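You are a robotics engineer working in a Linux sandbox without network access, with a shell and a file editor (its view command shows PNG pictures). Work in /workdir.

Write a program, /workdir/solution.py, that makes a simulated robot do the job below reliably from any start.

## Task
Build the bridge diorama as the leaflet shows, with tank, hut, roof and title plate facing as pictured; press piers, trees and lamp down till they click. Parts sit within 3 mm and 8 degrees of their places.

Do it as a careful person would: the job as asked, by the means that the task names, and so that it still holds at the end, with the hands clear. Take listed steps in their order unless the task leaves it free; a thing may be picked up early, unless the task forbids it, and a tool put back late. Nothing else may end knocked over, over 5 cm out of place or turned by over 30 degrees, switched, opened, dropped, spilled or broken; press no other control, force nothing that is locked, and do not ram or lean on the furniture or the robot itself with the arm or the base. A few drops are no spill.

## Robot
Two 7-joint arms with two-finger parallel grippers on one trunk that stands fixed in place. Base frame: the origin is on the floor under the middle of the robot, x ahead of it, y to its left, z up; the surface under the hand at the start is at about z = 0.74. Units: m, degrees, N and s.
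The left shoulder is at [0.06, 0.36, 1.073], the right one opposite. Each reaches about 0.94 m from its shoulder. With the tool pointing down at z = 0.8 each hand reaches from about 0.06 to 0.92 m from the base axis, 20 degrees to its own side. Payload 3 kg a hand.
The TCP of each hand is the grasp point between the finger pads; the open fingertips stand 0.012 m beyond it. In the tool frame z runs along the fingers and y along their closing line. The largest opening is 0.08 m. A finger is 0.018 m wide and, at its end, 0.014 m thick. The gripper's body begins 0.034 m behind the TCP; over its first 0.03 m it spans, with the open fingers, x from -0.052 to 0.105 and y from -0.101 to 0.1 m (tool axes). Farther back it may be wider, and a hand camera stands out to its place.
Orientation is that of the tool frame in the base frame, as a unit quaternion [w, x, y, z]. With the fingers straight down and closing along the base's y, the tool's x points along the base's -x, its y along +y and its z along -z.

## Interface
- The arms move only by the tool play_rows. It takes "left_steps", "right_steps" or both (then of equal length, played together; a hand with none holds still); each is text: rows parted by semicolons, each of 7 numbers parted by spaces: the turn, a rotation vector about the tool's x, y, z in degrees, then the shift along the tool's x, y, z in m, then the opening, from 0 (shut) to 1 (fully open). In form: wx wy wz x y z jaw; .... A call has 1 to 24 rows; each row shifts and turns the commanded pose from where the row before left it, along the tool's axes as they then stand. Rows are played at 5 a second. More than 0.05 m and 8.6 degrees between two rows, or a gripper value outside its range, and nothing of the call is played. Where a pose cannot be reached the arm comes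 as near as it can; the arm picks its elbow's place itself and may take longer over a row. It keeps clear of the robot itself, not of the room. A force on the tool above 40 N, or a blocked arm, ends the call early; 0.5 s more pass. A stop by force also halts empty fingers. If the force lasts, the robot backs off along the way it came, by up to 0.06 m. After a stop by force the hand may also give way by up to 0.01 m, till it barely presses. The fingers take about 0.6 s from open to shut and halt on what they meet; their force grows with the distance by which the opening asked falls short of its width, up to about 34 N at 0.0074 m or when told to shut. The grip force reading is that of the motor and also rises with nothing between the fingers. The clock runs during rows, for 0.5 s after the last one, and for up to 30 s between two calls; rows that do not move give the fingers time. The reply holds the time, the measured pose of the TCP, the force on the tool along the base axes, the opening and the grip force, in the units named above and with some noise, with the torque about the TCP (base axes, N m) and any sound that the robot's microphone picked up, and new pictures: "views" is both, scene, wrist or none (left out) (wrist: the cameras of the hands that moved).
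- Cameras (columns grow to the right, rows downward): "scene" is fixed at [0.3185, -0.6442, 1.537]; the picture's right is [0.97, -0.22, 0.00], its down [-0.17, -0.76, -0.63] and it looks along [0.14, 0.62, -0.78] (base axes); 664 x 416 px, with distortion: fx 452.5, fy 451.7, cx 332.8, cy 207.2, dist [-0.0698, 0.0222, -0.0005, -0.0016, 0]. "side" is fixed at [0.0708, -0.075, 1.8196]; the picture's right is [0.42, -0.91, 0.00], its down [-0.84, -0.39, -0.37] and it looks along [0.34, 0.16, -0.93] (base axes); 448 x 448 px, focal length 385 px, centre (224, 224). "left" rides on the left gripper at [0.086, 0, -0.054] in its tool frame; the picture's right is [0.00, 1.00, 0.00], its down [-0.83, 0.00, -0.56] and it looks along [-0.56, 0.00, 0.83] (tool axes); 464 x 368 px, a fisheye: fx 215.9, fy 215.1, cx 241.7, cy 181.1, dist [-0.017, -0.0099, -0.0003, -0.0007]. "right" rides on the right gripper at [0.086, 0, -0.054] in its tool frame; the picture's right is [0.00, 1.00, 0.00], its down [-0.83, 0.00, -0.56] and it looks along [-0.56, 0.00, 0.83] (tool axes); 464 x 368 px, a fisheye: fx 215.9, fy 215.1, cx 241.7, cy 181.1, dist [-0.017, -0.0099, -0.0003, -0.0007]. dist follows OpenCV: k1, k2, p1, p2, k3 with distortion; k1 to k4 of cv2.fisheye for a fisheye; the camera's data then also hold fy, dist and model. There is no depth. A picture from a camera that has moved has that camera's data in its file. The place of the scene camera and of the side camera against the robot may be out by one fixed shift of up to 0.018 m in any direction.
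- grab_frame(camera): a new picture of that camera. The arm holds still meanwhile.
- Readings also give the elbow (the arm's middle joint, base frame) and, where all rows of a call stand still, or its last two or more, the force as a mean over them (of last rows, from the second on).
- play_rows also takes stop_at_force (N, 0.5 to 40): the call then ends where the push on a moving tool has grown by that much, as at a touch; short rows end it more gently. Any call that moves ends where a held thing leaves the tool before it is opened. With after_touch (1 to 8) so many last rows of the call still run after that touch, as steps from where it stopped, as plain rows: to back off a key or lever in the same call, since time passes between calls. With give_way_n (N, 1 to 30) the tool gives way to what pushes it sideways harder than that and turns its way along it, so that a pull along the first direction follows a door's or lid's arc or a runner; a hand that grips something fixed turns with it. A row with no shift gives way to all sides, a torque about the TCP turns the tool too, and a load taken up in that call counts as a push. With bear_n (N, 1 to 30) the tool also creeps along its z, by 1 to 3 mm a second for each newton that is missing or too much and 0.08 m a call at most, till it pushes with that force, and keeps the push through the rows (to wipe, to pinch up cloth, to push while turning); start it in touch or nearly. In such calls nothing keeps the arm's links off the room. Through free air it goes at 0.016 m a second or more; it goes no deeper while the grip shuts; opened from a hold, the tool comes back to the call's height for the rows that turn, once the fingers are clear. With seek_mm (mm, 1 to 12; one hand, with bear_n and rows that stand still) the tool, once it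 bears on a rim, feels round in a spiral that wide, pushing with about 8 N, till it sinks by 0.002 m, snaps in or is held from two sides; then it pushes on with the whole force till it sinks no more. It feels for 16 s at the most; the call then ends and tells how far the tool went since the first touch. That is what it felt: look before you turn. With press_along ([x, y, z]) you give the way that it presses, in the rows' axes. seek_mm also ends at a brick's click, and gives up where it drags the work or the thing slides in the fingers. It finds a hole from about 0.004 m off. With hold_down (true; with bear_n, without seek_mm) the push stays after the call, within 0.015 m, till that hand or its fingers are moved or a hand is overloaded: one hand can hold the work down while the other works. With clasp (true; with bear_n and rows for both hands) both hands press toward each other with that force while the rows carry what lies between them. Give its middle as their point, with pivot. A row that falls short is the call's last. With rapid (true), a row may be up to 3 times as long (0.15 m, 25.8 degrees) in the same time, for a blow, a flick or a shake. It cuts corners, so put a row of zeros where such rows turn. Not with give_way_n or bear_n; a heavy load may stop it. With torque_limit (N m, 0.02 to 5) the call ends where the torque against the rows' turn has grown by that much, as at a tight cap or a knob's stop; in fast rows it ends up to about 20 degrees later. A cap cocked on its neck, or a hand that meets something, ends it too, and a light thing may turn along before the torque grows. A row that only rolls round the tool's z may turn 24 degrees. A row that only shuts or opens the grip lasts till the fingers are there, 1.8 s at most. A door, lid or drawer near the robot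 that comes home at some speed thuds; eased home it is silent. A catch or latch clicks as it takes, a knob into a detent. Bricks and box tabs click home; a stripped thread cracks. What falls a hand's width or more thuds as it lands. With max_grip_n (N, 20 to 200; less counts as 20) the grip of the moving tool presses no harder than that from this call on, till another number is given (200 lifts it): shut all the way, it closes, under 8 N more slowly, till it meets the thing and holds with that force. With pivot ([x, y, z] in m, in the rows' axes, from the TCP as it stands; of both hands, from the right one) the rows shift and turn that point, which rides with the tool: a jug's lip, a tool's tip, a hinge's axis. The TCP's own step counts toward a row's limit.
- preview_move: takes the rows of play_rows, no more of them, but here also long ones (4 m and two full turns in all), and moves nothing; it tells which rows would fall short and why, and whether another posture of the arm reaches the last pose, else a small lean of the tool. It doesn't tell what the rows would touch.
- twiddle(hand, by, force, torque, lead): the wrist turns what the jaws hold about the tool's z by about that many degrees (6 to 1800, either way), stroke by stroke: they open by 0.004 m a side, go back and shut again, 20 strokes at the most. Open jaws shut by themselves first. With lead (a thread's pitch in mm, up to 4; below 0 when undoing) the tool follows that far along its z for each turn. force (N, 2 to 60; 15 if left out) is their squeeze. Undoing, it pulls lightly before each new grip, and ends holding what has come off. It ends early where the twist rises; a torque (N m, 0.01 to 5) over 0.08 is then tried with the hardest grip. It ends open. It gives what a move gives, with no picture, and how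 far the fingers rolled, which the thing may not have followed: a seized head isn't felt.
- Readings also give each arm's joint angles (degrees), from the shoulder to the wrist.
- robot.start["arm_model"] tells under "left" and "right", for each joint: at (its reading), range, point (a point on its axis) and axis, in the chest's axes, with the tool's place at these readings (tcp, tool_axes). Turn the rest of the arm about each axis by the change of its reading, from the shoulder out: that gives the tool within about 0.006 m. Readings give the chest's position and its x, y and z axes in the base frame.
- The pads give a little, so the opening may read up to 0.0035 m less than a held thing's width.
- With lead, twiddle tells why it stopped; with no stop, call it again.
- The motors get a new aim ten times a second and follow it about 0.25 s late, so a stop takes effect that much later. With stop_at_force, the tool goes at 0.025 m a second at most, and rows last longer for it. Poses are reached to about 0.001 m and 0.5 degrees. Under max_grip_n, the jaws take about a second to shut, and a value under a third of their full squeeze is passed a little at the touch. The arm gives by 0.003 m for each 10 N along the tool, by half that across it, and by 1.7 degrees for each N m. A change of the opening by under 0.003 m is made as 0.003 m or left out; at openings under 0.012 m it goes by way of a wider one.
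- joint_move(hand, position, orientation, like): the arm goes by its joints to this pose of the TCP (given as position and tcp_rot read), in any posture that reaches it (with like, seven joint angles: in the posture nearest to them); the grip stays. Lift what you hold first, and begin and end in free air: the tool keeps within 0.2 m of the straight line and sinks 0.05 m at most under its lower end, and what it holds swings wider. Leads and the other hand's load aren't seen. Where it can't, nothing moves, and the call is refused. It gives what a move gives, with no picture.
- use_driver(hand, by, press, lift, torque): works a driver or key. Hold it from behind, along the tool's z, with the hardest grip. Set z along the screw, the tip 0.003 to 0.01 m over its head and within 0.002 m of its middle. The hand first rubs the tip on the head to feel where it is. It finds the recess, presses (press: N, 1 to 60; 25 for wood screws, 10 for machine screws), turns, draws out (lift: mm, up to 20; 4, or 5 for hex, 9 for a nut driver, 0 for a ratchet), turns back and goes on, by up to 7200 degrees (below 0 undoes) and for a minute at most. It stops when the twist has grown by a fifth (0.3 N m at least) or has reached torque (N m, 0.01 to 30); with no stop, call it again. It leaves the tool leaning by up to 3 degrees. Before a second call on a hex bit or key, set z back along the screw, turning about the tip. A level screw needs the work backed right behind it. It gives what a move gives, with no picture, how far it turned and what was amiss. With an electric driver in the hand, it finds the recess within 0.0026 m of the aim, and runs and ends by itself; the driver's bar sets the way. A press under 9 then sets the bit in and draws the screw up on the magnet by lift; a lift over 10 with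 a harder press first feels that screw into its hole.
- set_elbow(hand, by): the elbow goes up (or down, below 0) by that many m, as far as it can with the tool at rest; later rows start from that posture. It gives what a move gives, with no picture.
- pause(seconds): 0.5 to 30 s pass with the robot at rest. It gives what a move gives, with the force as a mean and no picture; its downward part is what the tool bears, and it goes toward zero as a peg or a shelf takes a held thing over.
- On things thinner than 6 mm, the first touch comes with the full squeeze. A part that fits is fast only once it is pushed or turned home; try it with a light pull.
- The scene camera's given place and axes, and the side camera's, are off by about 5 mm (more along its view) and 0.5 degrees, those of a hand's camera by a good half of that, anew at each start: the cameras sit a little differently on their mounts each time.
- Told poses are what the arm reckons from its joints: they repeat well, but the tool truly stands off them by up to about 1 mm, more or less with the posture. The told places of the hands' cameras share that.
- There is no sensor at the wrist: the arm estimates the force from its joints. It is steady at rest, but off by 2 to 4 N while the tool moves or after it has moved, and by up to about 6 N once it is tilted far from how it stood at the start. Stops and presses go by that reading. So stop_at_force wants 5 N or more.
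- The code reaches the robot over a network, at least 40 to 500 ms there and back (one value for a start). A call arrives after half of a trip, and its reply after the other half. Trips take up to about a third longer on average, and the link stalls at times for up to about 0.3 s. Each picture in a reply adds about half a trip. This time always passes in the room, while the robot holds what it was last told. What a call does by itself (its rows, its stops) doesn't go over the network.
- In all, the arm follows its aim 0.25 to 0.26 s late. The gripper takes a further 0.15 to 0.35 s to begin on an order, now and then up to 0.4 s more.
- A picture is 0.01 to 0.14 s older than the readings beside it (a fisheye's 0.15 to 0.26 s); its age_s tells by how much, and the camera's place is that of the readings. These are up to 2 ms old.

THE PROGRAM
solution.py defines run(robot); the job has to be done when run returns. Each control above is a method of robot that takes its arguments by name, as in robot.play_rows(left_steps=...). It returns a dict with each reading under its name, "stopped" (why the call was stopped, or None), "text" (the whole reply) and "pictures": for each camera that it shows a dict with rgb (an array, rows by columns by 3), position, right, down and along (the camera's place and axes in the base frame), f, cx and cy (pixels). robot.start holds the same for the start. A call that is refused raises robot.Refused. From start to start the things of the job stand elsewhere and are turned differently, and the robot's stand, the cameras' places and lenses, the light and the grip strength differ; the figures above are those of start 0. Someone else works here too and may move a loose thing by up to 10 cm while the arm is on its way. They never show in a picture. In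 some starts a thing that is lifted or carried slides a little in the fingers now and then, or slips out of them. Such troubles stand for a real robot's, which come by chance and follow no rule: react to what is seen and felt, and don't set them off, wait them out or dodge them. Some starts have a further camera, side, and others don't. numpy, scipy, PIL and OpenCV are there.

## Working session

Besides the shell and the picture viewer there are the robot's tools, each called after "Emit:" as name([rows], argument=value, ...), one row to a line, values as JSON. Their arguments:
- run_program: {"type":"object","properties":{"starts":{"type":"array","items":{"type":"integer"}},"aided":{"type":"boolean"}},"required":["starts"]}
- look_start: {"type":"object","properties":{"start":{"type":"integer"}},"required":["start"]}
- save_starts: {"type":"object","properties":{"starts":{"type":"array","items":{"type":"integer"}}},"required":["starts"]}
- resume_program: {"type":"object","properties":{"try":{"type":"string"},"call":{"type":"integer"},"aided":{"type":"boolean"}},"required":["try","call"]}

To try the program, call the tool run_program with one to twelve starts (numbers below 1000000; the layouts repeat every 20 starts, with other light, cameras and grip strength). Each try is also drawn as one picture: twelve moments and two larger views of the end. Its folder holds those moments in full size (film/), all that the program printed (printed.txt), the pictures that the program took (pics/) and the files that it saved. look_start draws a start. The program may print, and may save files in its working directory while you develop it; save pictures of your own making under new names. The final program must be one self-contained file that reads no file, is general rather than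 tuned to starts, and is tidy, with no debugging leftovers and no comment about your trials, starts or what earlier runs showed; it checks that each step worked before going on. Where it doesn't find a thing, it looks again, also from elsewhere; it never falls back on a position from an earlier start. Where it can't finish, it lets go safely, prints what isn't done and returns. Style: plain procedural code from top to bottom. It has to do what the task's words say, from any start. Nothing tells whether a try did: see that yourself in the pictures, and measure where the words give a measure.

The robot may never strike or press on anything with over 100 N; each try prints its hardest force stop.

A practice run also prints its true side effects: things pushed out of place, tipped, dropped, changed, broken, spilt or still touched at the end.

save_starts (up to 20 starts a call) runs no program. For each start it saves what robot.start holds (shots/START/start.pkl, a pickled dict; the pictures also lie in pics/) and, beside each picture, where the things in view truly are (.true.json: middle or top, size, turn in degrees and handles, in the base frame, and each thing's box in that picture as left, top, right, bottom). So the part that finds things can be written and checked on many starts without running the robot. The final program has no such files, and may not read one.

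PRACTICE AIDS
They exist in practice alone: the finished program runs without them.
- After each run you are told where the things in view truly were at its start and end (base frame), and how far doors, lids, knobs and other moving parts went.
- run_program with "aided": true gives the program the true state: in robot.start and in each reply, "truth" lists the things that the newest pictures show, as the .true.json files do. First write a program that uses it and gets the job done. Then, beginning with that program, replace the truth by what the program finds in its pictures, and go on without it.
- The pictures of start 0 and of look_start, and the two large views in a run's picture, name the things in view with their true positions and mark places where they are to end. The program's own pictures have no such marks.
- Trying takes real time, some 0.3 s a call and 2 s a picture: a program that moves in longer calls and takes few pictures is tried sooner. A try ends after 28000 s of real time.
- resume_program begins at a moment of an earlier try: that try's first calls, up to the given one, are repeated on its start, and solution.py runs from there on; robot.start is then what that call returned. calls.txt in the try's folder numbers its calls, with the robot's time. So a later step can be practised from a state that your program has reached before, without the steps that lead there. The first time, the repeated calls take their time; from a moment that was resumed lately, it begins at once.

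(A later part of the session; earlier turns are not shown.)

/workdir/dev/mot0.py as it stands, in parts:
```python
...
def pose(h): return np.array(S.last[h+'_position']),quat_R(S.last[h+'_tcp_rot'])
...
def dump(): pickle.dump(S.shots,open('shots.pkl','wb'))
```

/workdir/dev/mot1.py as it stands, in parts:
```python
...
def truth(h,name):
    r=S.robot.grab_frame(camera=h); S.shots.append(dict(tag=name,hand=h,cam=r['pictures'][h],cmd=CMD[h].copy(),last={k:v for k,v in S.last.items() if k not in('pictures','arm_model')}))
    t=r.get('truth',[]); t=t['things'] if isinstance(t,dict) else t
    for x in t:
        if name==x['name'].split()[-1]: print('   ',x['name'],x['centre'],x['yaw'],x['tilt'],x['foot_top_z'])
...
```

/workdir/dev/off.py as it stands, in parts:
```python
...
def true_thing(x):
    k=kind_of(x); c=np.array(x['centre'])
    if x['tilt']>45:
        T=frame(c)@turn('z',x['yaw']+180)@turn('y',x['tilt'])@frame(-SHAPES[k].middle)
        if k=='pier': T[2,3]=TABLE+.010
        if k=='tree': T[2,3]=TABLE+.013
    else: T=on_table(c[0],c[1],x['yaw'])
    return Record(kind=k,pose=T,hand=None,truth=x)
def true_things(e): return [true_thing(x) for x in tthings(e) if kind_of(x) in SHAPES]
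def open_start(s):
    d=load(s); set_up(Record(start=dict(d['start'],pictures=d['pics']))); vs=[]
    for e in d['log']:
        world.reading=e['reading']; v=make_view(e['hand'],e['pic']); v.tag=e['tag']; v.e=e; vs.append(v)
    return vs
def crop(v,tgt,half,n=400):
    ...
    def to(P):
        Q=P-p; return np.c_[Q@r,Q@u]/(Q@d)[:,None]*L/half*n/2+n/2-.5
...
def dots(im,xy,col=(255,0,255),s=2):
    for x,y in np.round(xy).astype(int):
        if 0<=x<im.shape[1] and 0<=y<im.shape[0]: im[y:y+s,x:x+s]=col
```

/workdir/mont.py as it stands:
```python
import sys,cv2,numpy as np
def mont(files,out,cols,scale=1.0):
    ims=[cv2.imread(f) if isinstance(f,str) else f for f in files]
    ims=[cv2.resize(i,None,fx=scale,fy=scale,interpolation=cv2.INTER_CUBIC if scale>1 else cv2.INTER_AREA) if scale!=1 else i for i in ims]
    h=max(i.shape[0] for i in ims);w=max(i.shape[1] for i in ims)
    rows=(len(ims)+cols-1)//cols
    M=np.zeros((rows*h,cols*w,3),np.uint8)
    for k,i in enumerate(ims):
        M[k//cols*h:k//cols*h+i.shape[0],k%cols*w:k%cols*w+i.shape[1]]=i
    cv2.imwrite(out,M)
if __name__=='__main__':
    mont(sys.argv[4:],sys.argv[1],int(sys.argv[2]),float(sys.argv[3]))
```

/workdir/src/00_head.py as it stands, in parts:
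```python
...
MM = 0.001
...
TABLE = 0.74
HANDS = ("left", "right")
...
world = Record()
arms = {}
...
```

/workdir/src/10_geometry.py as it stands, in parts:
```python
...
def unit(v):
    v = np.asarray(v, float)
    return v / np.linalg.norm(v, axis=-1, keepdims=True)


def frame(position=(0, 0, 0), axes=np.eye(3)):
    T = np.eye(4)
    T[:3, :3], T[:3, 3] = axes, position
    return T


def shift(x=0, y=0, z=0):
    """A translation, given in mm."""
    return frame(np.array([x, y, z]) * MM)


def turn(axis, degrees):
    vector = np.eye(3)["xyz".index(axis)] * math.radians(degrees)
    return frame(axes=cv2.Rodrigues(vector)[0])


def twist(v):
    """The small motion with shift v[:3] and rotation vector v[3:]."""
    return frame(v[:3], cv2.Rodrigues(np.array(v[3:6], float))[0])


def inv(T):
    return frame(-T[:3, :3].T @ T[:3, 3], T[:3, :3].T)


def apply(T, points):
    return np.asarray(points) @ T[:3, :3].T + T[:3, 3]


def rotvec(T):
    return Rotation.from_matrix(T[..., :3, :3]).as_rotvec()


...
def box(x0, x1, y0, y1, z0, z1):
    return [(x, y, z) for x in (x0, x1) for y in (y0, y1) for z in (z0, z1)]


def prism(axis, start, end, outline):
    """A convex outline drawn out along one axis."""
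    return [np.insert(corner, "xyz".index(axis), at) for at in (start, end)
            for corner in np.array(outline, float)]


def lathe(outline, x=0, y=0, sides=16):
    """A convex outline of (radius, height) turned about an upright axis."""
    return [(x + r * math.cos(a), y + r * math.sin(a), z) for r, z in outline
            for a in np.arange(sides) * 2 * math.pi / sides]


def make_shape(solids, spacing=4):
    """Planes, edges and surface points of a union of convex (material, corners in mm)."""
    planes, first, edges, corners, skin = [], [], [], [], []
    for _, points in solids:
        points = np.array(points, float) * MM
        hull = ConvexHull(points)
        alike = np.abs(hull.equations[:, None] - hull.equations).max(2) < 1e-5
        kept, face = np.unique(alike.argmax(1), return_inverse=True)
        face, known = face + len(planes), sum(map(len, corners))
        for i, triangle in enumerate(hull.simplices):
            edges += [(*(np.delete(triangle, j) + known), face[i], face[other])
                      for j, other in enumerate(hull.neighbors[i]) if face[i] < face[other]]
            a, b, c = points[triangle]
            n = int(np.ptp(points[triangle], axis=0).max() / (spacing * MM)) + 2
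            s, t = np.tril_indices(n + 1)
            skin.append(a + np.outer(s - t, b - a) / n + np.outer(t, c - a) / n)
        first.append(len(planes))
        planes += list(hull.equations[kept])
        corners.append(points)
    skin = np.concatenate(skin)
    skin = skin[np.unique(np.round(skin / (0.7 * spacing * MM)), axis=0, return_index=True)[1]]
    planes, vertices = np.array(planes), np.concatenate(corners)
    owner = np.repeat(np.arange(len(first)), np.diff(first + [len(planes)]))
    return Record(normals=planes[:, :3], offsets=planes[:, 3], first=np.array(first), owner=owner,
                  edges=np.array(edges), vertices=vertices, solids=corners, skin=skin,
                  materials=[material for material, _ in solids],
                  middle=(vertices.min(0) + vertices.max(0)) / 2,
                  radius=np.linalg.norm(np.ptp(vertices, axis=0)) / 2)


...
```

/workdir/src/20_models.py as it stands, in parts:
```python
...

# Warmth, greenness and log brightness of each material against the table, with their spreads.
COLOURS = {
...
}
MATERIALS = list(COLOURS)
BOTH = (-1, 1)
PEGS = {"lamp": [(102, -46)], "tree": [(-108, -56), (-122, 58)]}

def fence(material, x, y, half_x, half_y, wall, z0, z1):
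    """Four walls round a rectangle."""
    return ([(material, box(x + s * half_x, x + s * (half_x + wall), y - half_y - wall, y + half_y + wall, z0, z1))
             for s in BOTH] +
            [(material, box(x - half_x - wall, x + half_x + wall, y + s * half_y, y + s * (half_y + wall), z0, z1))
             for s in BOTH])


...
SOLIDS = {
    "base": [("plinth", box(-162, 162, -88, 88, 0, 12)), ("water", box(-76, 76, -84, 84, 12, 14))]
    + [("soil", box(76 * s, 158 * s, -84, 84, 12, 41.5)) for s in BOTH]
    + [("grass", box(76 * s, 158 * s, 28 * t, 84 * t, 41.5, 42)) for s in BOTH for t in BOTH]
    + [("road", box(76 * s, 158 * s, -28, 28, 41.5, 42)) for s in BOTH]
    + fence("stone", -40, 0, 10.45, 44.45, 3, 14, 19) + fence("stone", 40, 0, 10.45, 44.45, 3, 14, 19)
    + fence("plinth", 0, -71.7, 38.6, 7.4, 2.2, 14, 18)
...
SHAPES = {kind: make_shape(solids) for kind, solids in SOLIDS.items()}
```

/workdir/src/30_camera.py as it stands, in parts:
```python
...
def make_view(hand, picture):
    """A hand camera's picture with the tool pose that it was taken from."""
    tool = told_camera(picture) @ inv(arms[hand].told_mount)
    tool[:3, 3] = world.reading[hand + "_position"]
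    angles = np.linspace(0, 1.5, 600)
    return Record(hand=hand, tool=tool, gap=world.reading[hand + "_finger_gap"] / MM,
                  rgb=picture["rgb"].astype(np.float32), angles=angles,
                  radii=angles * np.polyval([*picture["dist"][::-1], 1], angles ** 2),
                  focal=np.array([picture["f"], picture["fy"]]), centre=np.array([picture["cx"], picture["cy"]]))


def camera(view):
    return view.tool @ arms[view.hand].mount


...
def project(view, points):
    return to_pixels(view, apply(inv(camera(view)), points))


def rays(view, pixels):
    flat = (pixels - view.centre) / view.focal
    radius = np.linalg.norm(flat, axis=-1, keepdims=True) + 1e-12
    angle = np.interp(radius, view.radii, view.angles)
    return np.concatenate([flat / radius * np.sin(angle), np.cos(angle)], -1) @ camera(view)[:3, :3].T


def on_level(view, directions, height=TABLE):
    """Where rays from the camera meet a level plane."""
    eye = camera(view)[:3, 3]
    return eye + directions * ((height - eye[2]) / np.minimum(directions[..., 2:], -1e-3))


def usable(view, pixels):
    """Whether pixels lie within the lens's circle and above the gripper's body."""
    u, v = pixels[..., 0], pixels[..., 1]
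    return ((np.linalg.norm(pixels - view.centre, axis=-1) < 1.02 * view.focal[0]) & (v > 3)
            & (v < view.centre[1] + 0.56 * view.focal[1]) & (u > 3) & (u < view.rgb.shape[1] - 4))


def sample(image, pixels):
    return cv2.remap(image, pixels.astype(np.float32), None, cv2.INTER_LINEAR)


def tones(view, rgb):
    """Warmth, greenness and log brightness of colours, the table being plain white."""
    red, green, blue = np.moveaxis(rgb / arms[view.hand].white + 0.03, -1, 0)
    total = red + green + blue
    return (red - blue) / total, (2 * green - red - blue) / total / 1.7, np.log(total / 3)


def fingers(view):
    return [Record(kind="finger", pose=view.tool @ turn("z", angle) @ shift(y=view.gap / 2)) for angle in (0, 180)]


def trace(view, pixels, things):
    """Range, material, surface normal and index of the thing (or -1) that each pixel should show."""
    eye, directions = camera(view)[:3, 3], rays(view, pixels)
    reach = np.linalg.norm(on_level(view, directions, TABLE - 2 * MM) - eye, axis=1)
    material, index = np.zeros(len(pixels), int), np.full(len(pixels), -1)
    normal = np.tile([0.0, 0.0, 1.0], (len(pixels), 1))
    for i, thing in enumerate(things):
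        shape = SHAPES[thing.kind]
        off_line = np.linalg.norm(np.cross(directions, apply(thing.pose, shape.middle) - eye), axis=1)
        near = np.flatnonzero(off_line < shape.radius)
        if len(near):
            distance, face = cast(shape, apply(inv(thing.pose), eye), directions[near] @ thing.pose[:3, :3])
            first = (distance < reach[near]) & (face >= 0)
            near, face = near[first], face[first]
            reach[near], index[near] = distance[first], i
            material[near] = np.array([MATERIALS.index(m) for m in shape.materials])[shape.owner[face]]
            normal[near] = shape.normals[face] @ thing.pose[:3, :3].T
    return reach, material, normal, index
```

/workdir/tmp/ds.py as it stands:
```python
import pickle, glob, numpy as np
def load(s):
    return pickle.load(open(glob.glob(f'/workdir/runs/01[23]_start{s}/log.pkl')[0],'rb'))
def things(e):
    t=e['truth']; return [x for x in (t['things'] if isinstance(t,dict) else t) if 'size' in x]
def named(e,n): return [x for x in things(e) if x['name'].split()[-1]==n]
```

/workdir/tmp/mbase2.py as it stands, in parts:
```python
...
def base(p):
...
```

```bash
cd /workdir && export OMP_NUM_THREADS=1 OPENBLAS_NUM_THREADS=1 && python3 - <<'EOF'
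import re
s=open('src/20_models.py').read()
a=s.index('# Warmth'); b=s.index('MATERIALS =')
s=s[:a]+'''# Warmth, greenness and log brightness against the table; spread of hue and of brightness.
COLOURS = {
    "table": (0.0, 0.0, 0.0, 0.0, 0.25),
    "plinth": (0.115, -0.017, -1.4, 0.008, 0.3),
    "soil": (0.093, 0.017, -1.0, 0.006, 0.3),
    "water": (-0.185, 0.046, -0.6, 0.008, 0.35),
    "grass": (0.126, 0.152, -0.55, 0.012, 0.3),
    "road": (0.155, 0.022, -0.35, 0.002, 0.3),
    "stone": (0.042, 0.01, -0.45, 0.002, 0.45),
    "peg": (0.045, 0.02, -0.2, 0.012, 0.4),
    "wood": (0.198, 0.004, -0.65, 0.003, 0.35),
    "steel": (0.3, -0.112, -1.0, 0.004, 0.35),
    "olive": (0.089, 0.076, -1.05, 0.015, 0.35),
    "brass": (0.335, 0.072, -0.65, 0.006, 0.4),
    "wall": (0.067, 0.017, -0.65, 0.003, 0.55),
    "door": (-0.2, -0.021, -1.3, 0.006, 0.35),
    "glass": (-0.035, 0.003, -1.4, 0.008, 0.3),
    "tile": (0.33, -0.12, -0.8, 0.004, 0.35),
    "iron": (-0.005, 0.0, -1.35, 0.003, 0.22),
    "glow": (0.13, 0.035, -0.2, 0.006, 0.3),
    "bark": (0.128, -0.006, -1.35, 0.005, 0.35),
    "leaves": (0.077, 0.204, -1.0, 0.008, 0.35),
    "robot": (0.004, 0.006, -0.8, 0.003, 0.6),
}
'''+s[b:]
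a=s.index('    "base": ['); b=s.index('    + fence("stone", -40')
s=s[:a]+'''    "base": [("plinth", box(-162, 162, -88, 88, 0, 12)), ("water", box(-76, 76, -84, 84, 12, 14))]
    + [("grass on soil", box(76 * s, 158 * s, 28 * t, 84 * t, 12, 42)) for s in BOTH for t in BOTH]
    + [("road on soil", box(76 * s, 158 * s, -28, 28, 12, 42)) for s in BOTH]
'''+s[b:]
open('src/20_models.py','w').write(s)
s=open('src/10_geometry.py').read()
s=s.replace('''    return Record(normals=planes[:, :3], offsets=planes[:, 3], first=np.array(first), owner=owner,
                  edges=np.array(edges), vertices=vertices, solids=corners, skin=skin,
                  materials=[material for material, _ in solids],''','''    materials = [solids[i][0].split()[0 if up > 0.9 else -1] for i, up in zip(owner, planes[:, 2])]
    return Record(normals=planes[:, :3], offsets=planes[:, 3], first=np.array(first), owner=owner,
                  edges=np.array(edges), vertices=vertices, solids=corners, skin=skin,
                  materials=np.array([MATERIALS.index(name) for name in materials]),''')
open('src/10_geometry.py','w').write(s)
s=open('src/30_camera.py').read()
s=s.replace("material[near] = np.array([MATERIALS.index(m) for m in shape.materials])[shape.owner[face]]","material[near] = shape.materials[face]")
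s=s.replace('rgb=picture["rgb"].astype(np.float32), angles=angles,','rgb=cv2.GaussianBlur(picture["rgb"].astype(np.float32), (0, 0), 0.6), angles=angles,')
s=s.replace('''def fingers(view):''','''def likeness(tone, material):
    """How much tones look like a material (an index, or one for each), from 0 to 1."""
    warmth, greenness, brightness, hue_spread, brightness_spread = np.moveaxis(PALETTE[material], -1, 0)
    strength = np.hypot(warmth, greenness) + 1e-6
    hue = np.arctan2(greenness, warmth)
    noise = 0.0035 * np.exp(-0.7 * tone[2]) + hue_spread
    along = (tone[0] * np.cos(hue) + tone[1] * np.sin(hue) - strength) / (noise + 0.14 * strength)
    across = (tone[1] * np.cos(hue) - tone[0] * np.sin(hue)) / (noise + 0.03 * strength)
    misfit = along ** 2 + across ** 2 + ((tone[2] - brightness) / brightness_spread) ** 2
    return 1 / (1 + (misfit / 9) ** 3)


def fingers(view):''')
open('src/30_camera.py','w').write(s)
s=open('src/20_models.py').read()
s=s.replace("MATERIALS = list(COLOURS)\n","MATERIALS = list(COLOURS)\nPALETTE = np.array(list(COLOURS.values()), np.float32)\n")
open('src/20_models.py','w').write(s)
EOF
cat > src/32_fit.py <<'EOF'

# ---------------------------------------------------------------- fitting models to edges

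ON_TABLE = np.array([0.02, 0.02, 1e-6, 1e-6, 1e-6, 0.3])


def scene_for(view, thing):
    """The thing, then the fingers and all else that may hide it or lie behind it."""
    rest = [other_thing for other_thing in world.things if other_thing.name != thing.name]
    return [thing] + fingers(view) + rest


def edge_points(view, thing):
    """Points on the thing's visible edges, their pixels and normals, and the materials on both sides."""
    shape, eye = SHAPES[thing.kind], camera(view)[:3, 3]
    facing = shape.normals @ apply(inv(thing.pose), eye) + shape.offsets > 0
    start, end, left, right = shape.edges.T
    sharp = (shape.normals[left] * shape.normals[right]).sum(1) < 0.65
    shown = (facing[left] != facing[right]) | (facing[left] & sharp)
    start, end = apply(thing.pose, shape.vertices[start[shown]]), apply(thing.pose, shape.vertices[end[shown]])
    spacing = 2 + 25 * shape.radius
    counts = np.round(np.linalg.norm(project(view, start) - project(view, end), axis=1) / spacing).astype(int)
    edge = np.repeat(np.arange(len(counts)), counts)
    share = (np.arange(len(edge)) - (np.cumsum(counts) - counts)[edge] + 0.5) / counts[edge]
    points = start[edge] + (end - start)[edge] * share[:, None]
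    pixels = project(view, points)
    normals = unit(project(view, points + (end - start)[edge] * 1e-3) - pixels)[:, ::-1] * (-1, 1)
    probes = pixels + normals * np.array([0, -0.3, 0.3])[:, None, None]
    reach, material, surface, _ = (np.array(np.split(found, 3)) for found in
                                   trace(view, probes.reshape(-1, 2), scene_for(view, thing)))
    real = ((material[1] != material[2]) | ((surface[1] * surface[2]).sum(1) < 0.65)
            | (np.abs(reach[1] - reach[2]) > 4 * MM))
    keep = real & usable(view, pixels) & (reach[0] > np.linalg.norm(points - eye, axis=1) - 0.3 * MM)
    return points[keep], pixels[keep], normals[keep], material[1:, keep]


def edge_misfit(view, thing, reach):
    """Edge points, how their pixels follow them, how far off the pictured edges lie and how surely."""
    points, pixels, normals, sides = edge_points(view, thing)
    if not len(points):
        return points, points, np.zeros(0), np.zeros(0)
    steps = np.arange(-2 * reach - 4, 2 * reach + 5) / 2
    lines = pixels[:, None] + normals[:, None] * steps[:, None]
    rgb = sum(sample(view.rgb, lines + side * normals[:, None, ::-1] * (-1, 1)) for side in (-1, 0, 1)) / 3
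    change = ndimage.gaussian_filter1d(rgb / arms[view.hand].white, 1.2, axis=1, order=1)
    grey = change.mean(2)
    contrast = np.sqrt(grey ** 2 + 9 * change.var(2)) / (rgb / arms[view.hand].white).mean((1, 2))[:, None]
    tone = tones(view, rgb)
    before, after = likeness(tone, sides[0][:, None]), likeness(tone, sides[1][:, None])
    fitting = (0.2 + before[:, :-8]) * (0.2 + after[:, 8:]) / 1.44
    reverse = (0.2 + after[:, :-8]) * (0.2 + before[:, 8:]) / 1.44
    fitting = fitting * np.minimum(1, 0.2 + fitting / reverse)
    low, middle, high = contrast[:, 3:-5], contrast[:, 4:-4], contrast[:, 5:-3]
    sure = ((middle >= low) & (middle > high)) * np.sqrt(fitting) * middle ** 2 / (middle ** 2 + 0.02 ** 2)
    best = np.arange(len(points)), (sure * np.exp(-(steps[4:-4] / reach) ** 2)).argmax(1)
    offsets = steps[4:-4][best[1]] + ((high - low) / np.maximum(2 * middle - low - high, 1e-9))[best].clip(-1, 1) / 4
    slopes = np.stack([((project(view, points + axis) - pixels) * normals).sum(1) for axis in np.eye(3) * 1e-5], 1)
    return points, slopes / 1e-5, offsets, sure[best] / (1 + (offsets / (0.35 * reach)) ** 2)


def lever(pivot, points, slopes):
    """How edge pixels follow the shifts and turns of a frame that carries the points."""
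    return np.c_[slopes @ pivot[:3, :3], np.cross(points - pivot[:3, 3], slopes) @ pivot[:3, :3]]


def refine(thing, views, freedom=ON_TABLE, axes=np.eye(3), reaches=(6, 6, 4, 3, 2, 2)):
    """Moves a thing's pose onto its pictured edges; returns the share of edges that are then met."""
    moved, met = np.zeros(6), []
    for reach in reaches:
        pivot = frame(apply(thing.pose, SHAPES[thing.kind].middle), axes)
        stiffness, pull, met = np.diag(freedom ** -2.0), -moved / freedom ** 2, []
        for view in views:
            points, slopes, offsets, weights = edge_misfit(view, thing, reach)
            J = lever(pivot, points, slopes)
            stiffness, pull = stiffness + (J.T * weights) @ J, pull + (J.T * weights) @ offsets
            met += list(weights)
        step = np.linalg.solve(stiffness, pull)
        thing.pose, moved = pivot @ twist(step) @ inv(pivot) @ thing.pose, moved + step
    return sum(met) / max(len(met), 20)


def calibrate(base, views):
    """Fits the base's pose together with the places of the cameras on the hands."""
    freedom = np.r_[ON_TABLE, np.tile(np.repeat([0.004, 0.006], 3), 2)]
    moved = np.zeros(18)
    for reach in (10, 10, 8, 6, 4, 3, 2, 2, 2):
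        stiffness, pull = np.diag(freedom ** -2.0), -moved / freedom ** 2
        for view in views:
            points, slopes, offsets, weights = edge_misfit(view, base, reach)
            by_camera = -lever(camera(view), points, slopes)
            J = np.hstack([lever(base.pose, points, slopes)] + [by_camera * (view.hand == hand) for hand in HANDS])
            stiffness, pull = stiffness + (J.T * weights) @ J, pull + (J.T * weights) @ offsets
        step = np.linalg.solve(stiffness, pull)
        base.pose, moved = base.pose @ twist(step[:6]), moved + step
        for hand, change in zip(HANDS, step[6:].reshape(2, 6)):
            arms[hand].mount = arms[hand].mount @ twist(change)
EOF
cat >> dev/off.py <<'EOF'
GRID=np.stack(np.meshgrid(np.arange(464.),np.arange(368.)),-1)
def whiten(vs):
    for h in HANDS:
        px=[]
        for v in vs:
            if v.hand==h and v.tag=='survey':
                uv=GRID[::4,::4].reshape(-1,2); P=on_level(v,rays(v,uv)); ok=usable(v,uv)&(P[:,0]>.42)&(P[:,0]<.7)&(abs(P[:,1])<.55)
                px.append(v.rgb[::4,::4].reshape(-1,3)[ok])
        px=np.concatenate(px); arms[h].white=np.median(px,0)
        for _ in range(2):
            t=tones(Record(hand=h),px); arms[h].white=px[(np.hypot(t[0],t[1])<.015)&(t[2]>-.4)].mean(0)
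def set_world(e):
    world.things=true_things(e)
    for i,t in enumerate(world.things): t.name=t.kind+str(i)
    return world.things
def show(v,t,half=None,n=400):
    sh=SHAPES[t.kind]; im,to=crop(v,apply(t.pose,sh.middle),half or sh.radius*1.1,n)
    P,sl,off,w=edge_misfit(v,t,2)
    if len(P): dots(im,to(P[w>.3]),(255,0,255)); dots(im,to(P[w<=.3]),(0,255,255))
    return im
EOF
sed -i 's/return Record(kind=k,pose=T,hand=None,truth=x)/return Record(kind=k,name=k,pose=T,hand=None,truth=x)/' dev/off.py
cat > tmp/t11.py <<'EOF'
exec(open('/workdir/dev/off.py').read())
CAL={}; ims=[]
for s in range(int(sys.argv[1]),int(sys.argv[2])):
    vs=open_start(s); whiten(vs); bv=[v for v in vs if v.tag=='base']
    B=[t for t in set_world(bv[0].e) if t.kind=='base'][0]; T0=B.pose.copy(); world.things=[B]
    B.pose=B.pose@shift(3,-3)@turn('z',1)
    t0=time.process_time(); calibrate(B,bv); dt=time.process_time()-t0
    D=inv(T0)@B.pose; per=[]
    for v in bv:
        b=Record(**vars(B)); sup=refine(b,[v],np.array([.02,.02,.02,1e-6,1e-6,.3]),reaches=(2,2)); E=(b.pose-B.pose)[:3,3]*1000; per.append([*E,sup])
    per=np.array(per)
    print(s,len(bv),f'{dt:.1f}s','base err',(B.pose-T0)[:2,3]*1000,np.degrees(rotvec(D))[2:],*[np.r_[(inv(arms[h].told_mount)@arms[h].mount)[:3,3]*1000,np.degrees(rotvec(inv(arms[h].told_mount)@arms[h].mount))] for h in HANDS],'view sd',per[:,:3].std(0),'sup',per[:,3].mean().round(2))
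    CAL[s]=dict(base=B.pose,**{h:arms[h].mount for h in HANDS}); ims.append(show(bv[1],B,n=640))
pickle.dump(CAL,open(f'/workdir/tmp/cal_{sys.argv[1]}.pkl','wb'))
if sys.argv[1]=='0': mont(ims[:6],'/workdir/tmp/a.png',3)
EOF
python3 tmp/t11.py 0 10 > tmp/o1.txt & python3 tmp/t11.py 10 20 > tmp/o2.txt; wait; cat tmp/o1.txt tmp/o2.txt
```

```text
0 8 1.0s base err [0.27 0.14] [0.39] [ 0.26 -0.1  -4.67 -0.2  -0.13 -0.06] [ 1.03  3.97  3.89 -0.12  0.25 -0.07] view sd [0.21 0.1  0.17] sup 0.51
1 8 0.8s base err [-0.37  0.65] [-0.16] [ 0.84 -1.07  2.97  0.05 -0.33  0.41] [ 5.56  4.59 -0.55 -0.   -0.36 -0.22] view sd [0.31 1.   0.25] sup 0.5
2 8 0.8s base err [-0.66 -0.78] [-0.28] [ 1.75  0.58  2.23  0.28 -0.06 -0.07] [-2.8   2.85  3.97  0.2   0.11  0.25] view sd [0.34 0.34 0.21] sup 0.52
3 8 0.8s base err [0.63 0.54] [-0.16] [-0.2   0.02  1.67  0.    0.18 -0.08] [ 1.26  0.92  1.65  0.13 -0.03 -0.36] view sd [0.38 0.44 0.15] sup 0.53
4 8 0.8s base err [-0.29  0.17] [0.05] [ 0.81 -0.03 -0.71 -0.1  -0.02 -0.14] [-0.29  1.55  3.69  0.12 -0.44 -0.09] view sd [0.23 0.42 0.13] sup 0.52
5 8 0.8s base err [-0.1  -0.49] [-0.23] [-0.25 -1.91 -2.71 -0.15 -0.06 -0.09] [ 4.49 -0.53  2.46  0.04  0.08  0.14] view sd [0.26 0.45 0.16] sup 0.48
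6 8 0.8s base err [-0.09 -0.35] [-0.29] [ 0.34  3.2  -0.01 -0.2   0.08 -0.28] [ 1.61  2.28 -1.98 -0.15 -0.27  0.19] view sd [0.21 0.15 0.17] sup 0.51
7 8 0.8s base err [0.08 0.17] [-0.23] [-0.58 -0.89  1.44 -0.15 -0.17  0.04] [-3.23  2.09  0.29 -0.05 -0.19  0.03] view sd [0.18 0.1  0.15] sup 0.53
8 8 0.8s base err [ 0.76 -0.44] [-0.22] [-1.48  0.25  2.23 -0.33  0.11  0.07] [-0.87  3.25 -3.12 -0.04  0.43  0.08] view sd [0.32 0.18 0.15] sup 0.48
9 8 0.8s base err [0.27 0.71] [-0.25] [-3.14 -0.1  -1.19  0.16 -0.22 -0.08] [ 1.09  2.88 -1.66  0.14  0.07 -0.03] view sd [0.11 0.17 0.14] sup 0.51
10 8 1.0s base err [0.14 0.12] [-0.01] [ 0.16  2.64 -2.55  0.32  0.5   0.33] [ 0.12  1.22 -0.29 -0.27  0.05 -0.1 ] view sd [0.25 0.12 0.17] sup 0.49
11 8 0.8s base err [ 0.06 -0.31] [-0.53] [-2.88  2.34 -0.41 -0.36 -0.55  0.07] [ 0.3   1.01 -1.9   0.04 -0.18 -0.01] view sd [0.51 0.79 0.22] sup 0.48
12 8 0.8s base err [0.43 0.29] [0.31] [-0.76  0.36  2.46 -0.06  0.33  0.04] [-2.31  5.6   3.09  0.21  0.06 -0.13] view sd [0.34 0.22 0.18] sup 0.52
13 8 0.8s base err [-0.19 -0.2 ] [0.4] [ 2.41  2.53  1.77 -0.29  0.2   0.11] [-1.45  2.67 -2.08 -0.12  0.14  0.12] view sd [0.07 0.08 0.1 ] sup 0.51
14 8 0.8s base err [-0.26 -0.54] [0.25] [ 0.5  -1.15 -0.12 -0.15 -0.07 -0.23] [-1.57 -1.14 -7.72 -0.27 -0.16  0.18] view sd [0.15 0.15 0.11] sup 0.53
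15 8 0.8s base err [-0.39 -0.05] [-0.38] [ 3.65  0.16 -4.78 -0.19  0.09  0.23] [ 1.49 -1.76 -2.55  0.23 -0.17 -0.13] view sd [0.26 0.19 0.14] sup 0.48
16 8 0.8s base err [ 0.19 -0.07] [-0.05] [ 0.8  -1.15  3.43 -0.15 -0.1   0.18] [ 2.18  2.27  5.65 -0.14  0.04  0.27] view sd [0.23 0.7  0.2 ] sup 0.52
17 8 0.8s base err [-0.47  0.15] [0.27] [ 0.84  0.28 -1.46  0.16 -0.26 -0.23] [-0.87  2.7  -3.8  -0.1   0.2   0.06] view sd [0.19 0.34 0.15] sup 0.51
18 8 0.8s base err [-0.14 -0.01] [-0.61] [-0.5   2.28  7.   -0.33  0.28  0.33] [-2.16  3.48  0.6  -0.3   0.12 -0.1 ] view sd [0.37 0.51 0.18] sup 0.51
19 8 0.8s base err [-0.36 -0.36] [0.36] [ 1.22  1.13 -4.14 -0.14  0.16  0.05] [ 0.13  4.53  1.59 -0.16  0.23  0.05] view sd [0.29 0.39 0.07] sup 0.52
```

View /workdir/tmp/a.png

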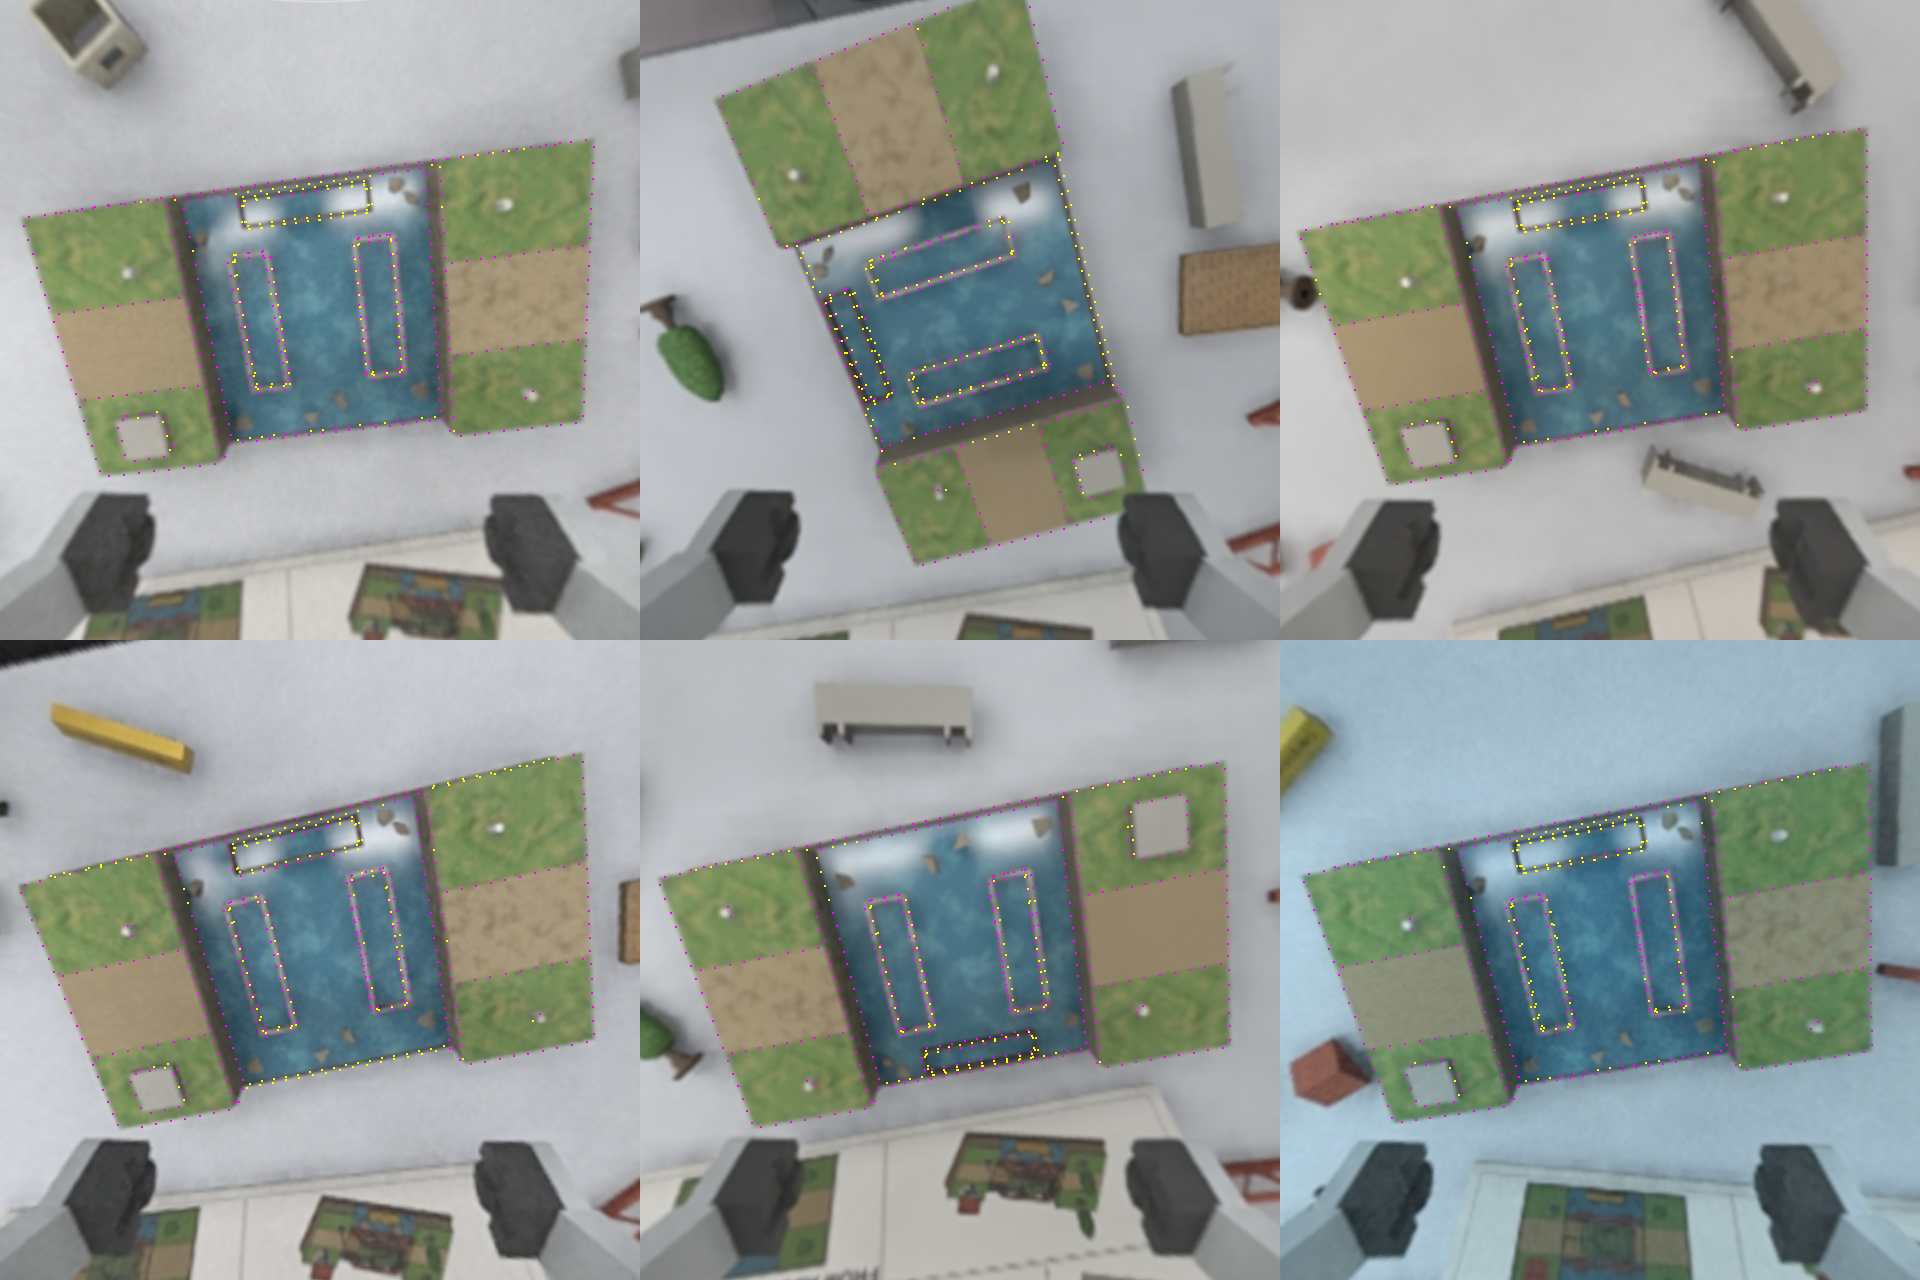

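```bash
cd /workdir && export OMP_NUM_THREADS=1 OPENBLAS_NUM_THREADS=1
cat > dev/shapefit.py <<'EOF'
exec(open('/workdir/dev/off.py').read())
src=open('/workdir/src/32_fit.py').read()
src=src.replace("    start, end = apply(thing.pose, shape.vertices[start[shown]])","    ia, ib = start[shown], end[shown]\n    start, end = apply(thing.pose, shape.vertices[start[shown]])").replace("    return points[keep], pixels[keep]","    STASH[:] = ia[edge][keep], ib[edge][keep], share[keep]\n    return points[keep], pixels[keep]")
STASH=[]; exec(src)
CAL={**pickle.load(open('/workdir/tmp/cal_0.pkl','rb')),**pickle.load(open('/workdir/tmp/cal_10.pkl','rb'))}
def groups(kind,starts=range(20)):
    G=[]; tag={'tank':'model'}.get(kind,kind)
    for s in starts:
        vs=open_start(s); whiten(vs)
        for h in HANDS: arms[h].mount=CAL[s][h]
        A=dict(arms); gs={}
        for v in vs:
            if v.tag!=tag: continue
            W=set_world(v.e); c=[t for t in W if t.kind==kind]
            t=min(c,key=lambda t:np.linalg.norm(project(v,apply(t.pose,SHAPES[kind].middle))-v.centre))
            if kind=='base': t.pose=CAL[s]['base']
            if kind=='lamp':
                best=None
                for yaw in range(0,360,10):
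                    for dz in (0,):
                        u=Record(**vars(t)); u.pose=frame((*t.truth['centre'][:2],TABLE+.008))@turn('z',yaw)@turn('y',93)@shift(z=-33.5)
                        uv=project(v,apply(u.pose,[(0,0,.005),(0,0,.01),(0,0,.03),(0,0,.04),(0,0,.058)]))
                        sc=likeness(tones(v,sample(v.rgb,uv[None])[0]),[MATERIALS.index(m) for m in('iron',)*4+('glow',)]).sum()
                        if best is None or sc>best[0]: best=(sc,u.pose)
                t.pose=best[1]
            g=gs.setdefault(tuple(t.truth['centre']),Record(s=s,arms=A,thing=t,world=W,views=[])); g.views.append(v); del v.e
        G+=gs.values()
    return G
def use(g): arms.update(g.arms); world.things=g.world
def shapefit(kind,fn,par,G,reaches=(4,4,3,3,2,2,2),fixed=(),zfree=1e-6,cal=False,tilt=False):
    keys=[k for k in par if k not in fixed]; n=len(keys)
    verts=lambda p:np.concatenate([np.array(s,float) for _,s in fn(p)])*MM
    SHAPES[kind]=make_shape(fn(par))
    for g in G: use(g); refine(g.thing,g.views,reaches=(8,8,6,4))
    for R in reaches:
        SHAPES[kind]=make_shape(fn(par)); V=verts(par); dV=[(verts({**par,k:par[k]+.01})-V)/.01 for k in keys]
        H=np.eye(n)*3; b=np.zeros(n); keep=[]; sup=[]
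        for g in G:
            use(g); t=g.thing; m=6+3*len(g.views)+12
            pri=np.r_[np.zeros(n),np.array([.02,.02,zfree,1e-6,1e-6,.3])**-2,np.full(3*len(g.views),(.25*MM)**-2),np.tile(np.repeat([0.004,0.006],3),2)**-2 if cal else np.full(12,1e14)]
            Hg=np.diag(pri); bg=np.zeros(n+m); piv=frame(apply(t.pose,SHAPES[kind].middle))
            for i,v in enumerate(g.views):
                P,sl,off,w=edge_misfit(v,t,R)
                if not len(P): continue
                ia,ib,sh=STASH; J=np.zeros((len(P),n+m)); sup.append(w.mean())
                for j,d in enumerate(dV): J[:,j]=(((d[ia]+(d[ib]-d[ia])*sh[:,None])@t.pose[:3,:3].T)*sl).sum(1)
                J[:,n:n+6]=lever(piv,P,sl); J[:,n+6+3*i:n+9+3*i]=sl
                k=n+m-12+6*HANDS.index(v.hand); J[:,k:k+6]=-lever(camera(v),P,sl)
                Hg+=(J.T*w)@J; bg+=(J.T*w)@off
            Ci=np.linalg.inv(Hg[n:,n:]); B=Hg[:n,n:]; H+=Hg[:n,:n]-B@Ci@B.T; b+=bg[:n]-B@Ci@bg[n:]; keep.append((Ci,B,bg[n:],piv))
        x=np.linalg.solve(H,b)
        for k,d in zip(keys,x): par[k]+=d
        for g,(Ci,B,bg,piv) in zip(G,keep):
            y=Ci@(bg-B.T@x); g.thing.pose=piv@twist(y[:6])@inv(piv)@g.thing.pose
            for h,c in zip(HANDS,y[-12:].reshape(2,6)): g.arms[h].mount=g.arms[h].mount@twist(c)
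    SHAPES[kind]=make_shape(fn(par))
    E=np.array([apply(g.thing.pose,SHAPES[kind].middle)-g.thing.truth['centre'] for g in G])*1000
    print(kind,{k:round(float(v),2) for k,v in par.items()},'sup',np.mean(sup).round(3),'err mean',E.mean(0),'sd',E.std(0))
    return par
EOF
cat > tmp/t12.py <<'EOF'
exec(open('/workdir/dev/shapefit.py').read())
def base(p):
    return ([("plinth", box(-162, 162, -88, 88, 0, p['pl'])), ("water", box(-p['bx'], p['bx'], -p['wy'], p['wy'], 10, p['wt']))]
    + [("grass on soil", box(p['bx'] * s, p['ox'] * s, p['rd'] * t, p['by'] * t, 10, p['bt'])) for s in BOTH for t in BOTH]
    + [("road on soil", box(p['bx'] * s, p['ox'] * s, -p['rd'], p['rd'], 10, p['bt'])) for s in BOTH]
    + fence("stone", -p['px'], 0, p['sx'], p['sy'], p['sw'], 12, p['st']) + fence("stone", p['px'], 0, p['sx'], p['sy'], p['sw'], 12, p['st'])
    + fence("plinth", p['qx0'], p['qy0'], p['qx'], p['qy'], p['qw'], 12, p['qt'])
    + [("stone", box(p['hx']-p['hw'], p['hx']+p['hw'], p['hy']-p['hw'], p['hy']+p['hw'], 40, p['ht']))]
    + [("peg", lathe([(3, 40), (3, 49), (2, 51)], x, y, 8)) for x, y in PEGS["lamp"] + PEGS["tree"]])
G=groups('base')
p=dict(pl=12,bx=76,wy=84,wt=14,ox=158,rd=28,by=84,bt=42,px=40,sx=10.45,sy=44.45,sw=3,st=19,qx0=0,qy0=-71.7,qx=38.6,qy=7.4,qw=2.2,qt=18,hx=120,hy=57,hw=14.6,ht=47)
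shapefit('base',base,p,G,reaches=(3,2,2,2,2,2),cal=True)
EOF
cat > tmp/t13.py <<'EOF'
exec(open('/workdir/dev/shapefit.py').read())
sh=lambda S,z:[(m,np.array(q,float)+[0,0,z]) for m,q in S]
def hut(p): return sh(fence("wall", 0, 0, p['i'], p['i'], p['w']-p['i'], 0, p['h'])+[("door", box(p['d0'], p['d1'], -p['w']-.1, -17, 0, p['d2'])), ("glass", box(p['w0'], p['w1'], -p['w']-.1, -17, p['z0'], p['z1']))]+ [("glass", box(17 * s, (p['w']+.1) * s, -p['s'], p['s'], p['z0'], p['z1'])) for s in BOTH],p['Z'])
shapefit('hut',hut,dict(Z=0,i=15,w=18,h=34,d0=-12,d1=-1,d2=25,w0=4,w1=13,z0=13.5,z1=24.4,s=7),groups('hut'))
def plate(p): return sh([("brass", prism("x", -p['l'], p['l'], [(p['w'], 0), (-p['w'], 0), (-p['w'], p['a']), (p['b'], p['t']), (p['w'], p['t'])]))],p['Z'])
shapefit('plate',plate,dict(Z=0,l=38,w=7,a=5,b=-2,t=19),groups('plate'))
def roof(p): return sh([("tile", prism("x", -p['l'], p['l'], [(-p['w'], p['a']), (p['w'], p['a']), (p['w'], p['b']), (0, p['t']), (-p['w'], p['b'])])),("tile", box(-14.5, 14.5, -14.5, 14.5, 0, 6))],0)
shapefit('roof',roof,dict(l=21,w=22,a=5,b=8.7,t=23),groups('roof'))
def deck(p): return sh([("wood", box(-p['l'], p['l'], -p['w'], p['w'], 0, p['h']))] + [("wood", box(-p['l'], p['l'], p['k'] * s, p['w'] * s, 4, p['t'])) for s in BOTH],p['Z'])
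shapefit('deck',deck,dict(Z=0,l=75,w=28,h=8,k=26,t=11),groups('deck'))
def pier(p): return [("stone", box(-10+p['T'], 10+p['Z'], -p['l'], p['l'], 0, p['h']))]+ [("stone", box(-10+p['T'], 10+p['Z'], a * s, b * s, 18, p['t'])) for s in BOTH for a, b in ((p['a'], p['b']), (p['c'], p['l']))]
shapefit('pier',pier,dict(T=0,Z=0,l=44,h=20,t=26,a=28.6,b=31.6,c=40.6),groups('pier'))
def truss(p):
    st=lambda x0,x1: prism("y", -p['sy'], p['sy'], [(x0 - p['sx'], 5), (x0 + p['sx'], 5), (x1 + p['sx'], 31), (x1 - p['sx'], 31)])
    return sh([("steel", box(-p['l'], p['l'], -p['w'], p['w'], 0, p['h'])), ("steel", box(-p['L'], p['L'], -p['W'], p['W'], p['a'], p['t']))]+ [("steel", st(a * s, b * s)) for s in BOTH for a, b in ((p['x0'], p['x1']), (p['x2'], p['x1']), (p['x2'], 0))],p['Z'])
shapefit('truss',truss,dict(Z=0,l=75,w=4,h=7,L=52,W=2.5,a=29.5,t=34,sx=1.5,sy=1.9,x0=73,x1=48.5,x2=24),groups('truss'))
EOF
python3 tmp/t12.py > tmp/o1.txt 2>&1 & python3 tmp/t13.py > tmp/o2.txt 2>&1; wait; cat tmp/o1.txt tmp/o2.txt
```

```text
base {'pl': 10.57, 'bx': 76.18, 'wy': 84.2, 'wt': 12.34, 'ox': 157.97, 'rd': 27.98, 'by': 84.01, 'bt': 41.12, 'px': 40.03, 'sx': 10.02, 'sy': 43.99, 'sw': 4.04, 'st': 17.71, 'qx0': -0.07, 'qy0': -72.28, 'qx': 37.14, 'qy': 6.61, 'qw': 4.55, 'qt': 15.87, 'hx': 120.21, 'hy': 57.02, 'hw': 14.25, 'ht': 46.33} sup 0.518 err mean [-0.03 -0.03  0.5 ] sd [0.35 0.35 0.  ]
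hut {'Z': 0.47, 'i': 14.83, 'w': 17.98, 'h': 33.95, 'd0': -11.96, 'd1': -0.98, 'd2': 25.95, 'w0': 4.06, 'w1': 12.99, 'z0': 13.96, 'z1': 24.97, 's': 6.98} sup 0.604 err mean [-0.07 -0.14  0.44] sd [0.76 0.62 0.  ]
plate {'Z': 1.21, 'l': 37.8, 'w': 6.82, 'a': 4.82, 'b': -2.09, 't': 17.77} sup 0.538 err mean [-0.16 -0.22  1.09] sd [0.59 0.67 0.  ]
roof {'l': 20.92, 'w': 22.34, 'a': 7.9, 'b': 9.62, 't': 23.52} sup 0.426 err mean [-0.26 -0.18  0.76] sd [0.4  0.91 0.  ]
deck {'Z': -1.5, 'l': 76.22, 'w': 28.4, 'h': 7.18, 'k': 24.68, 't': 9.31} sup 0.556 err mean [-0.47 -0.03 -1.84] sd [1.16 1.03 0.  ]
pier {'T': 0.47, 'Z': 0.16, 'l': 44.24, 'h': 19.77, 't': 26.02, 'a': 28.85, 'b': 31.52, 'c': 41.11} sup 0.609 err mean [-0.28  0.02 -0.32] sd [0.53 0.53 0.  ]
truss {'Z': -2.86, 'l': 77.17, 'w': 4.07, 'h': 6.22, 'L': 53.48, 'W': 2.55, 'a': 29.36, 't': 33.28, 'sx': 0.67, 'sy': 2.17, 'x0': 76.9, 'x1': 49.98, 'x2': 25.17} sup 0.402 err mean [-0.19  0.42 -3.21] sd [1.91 1.43 0.  ]
```

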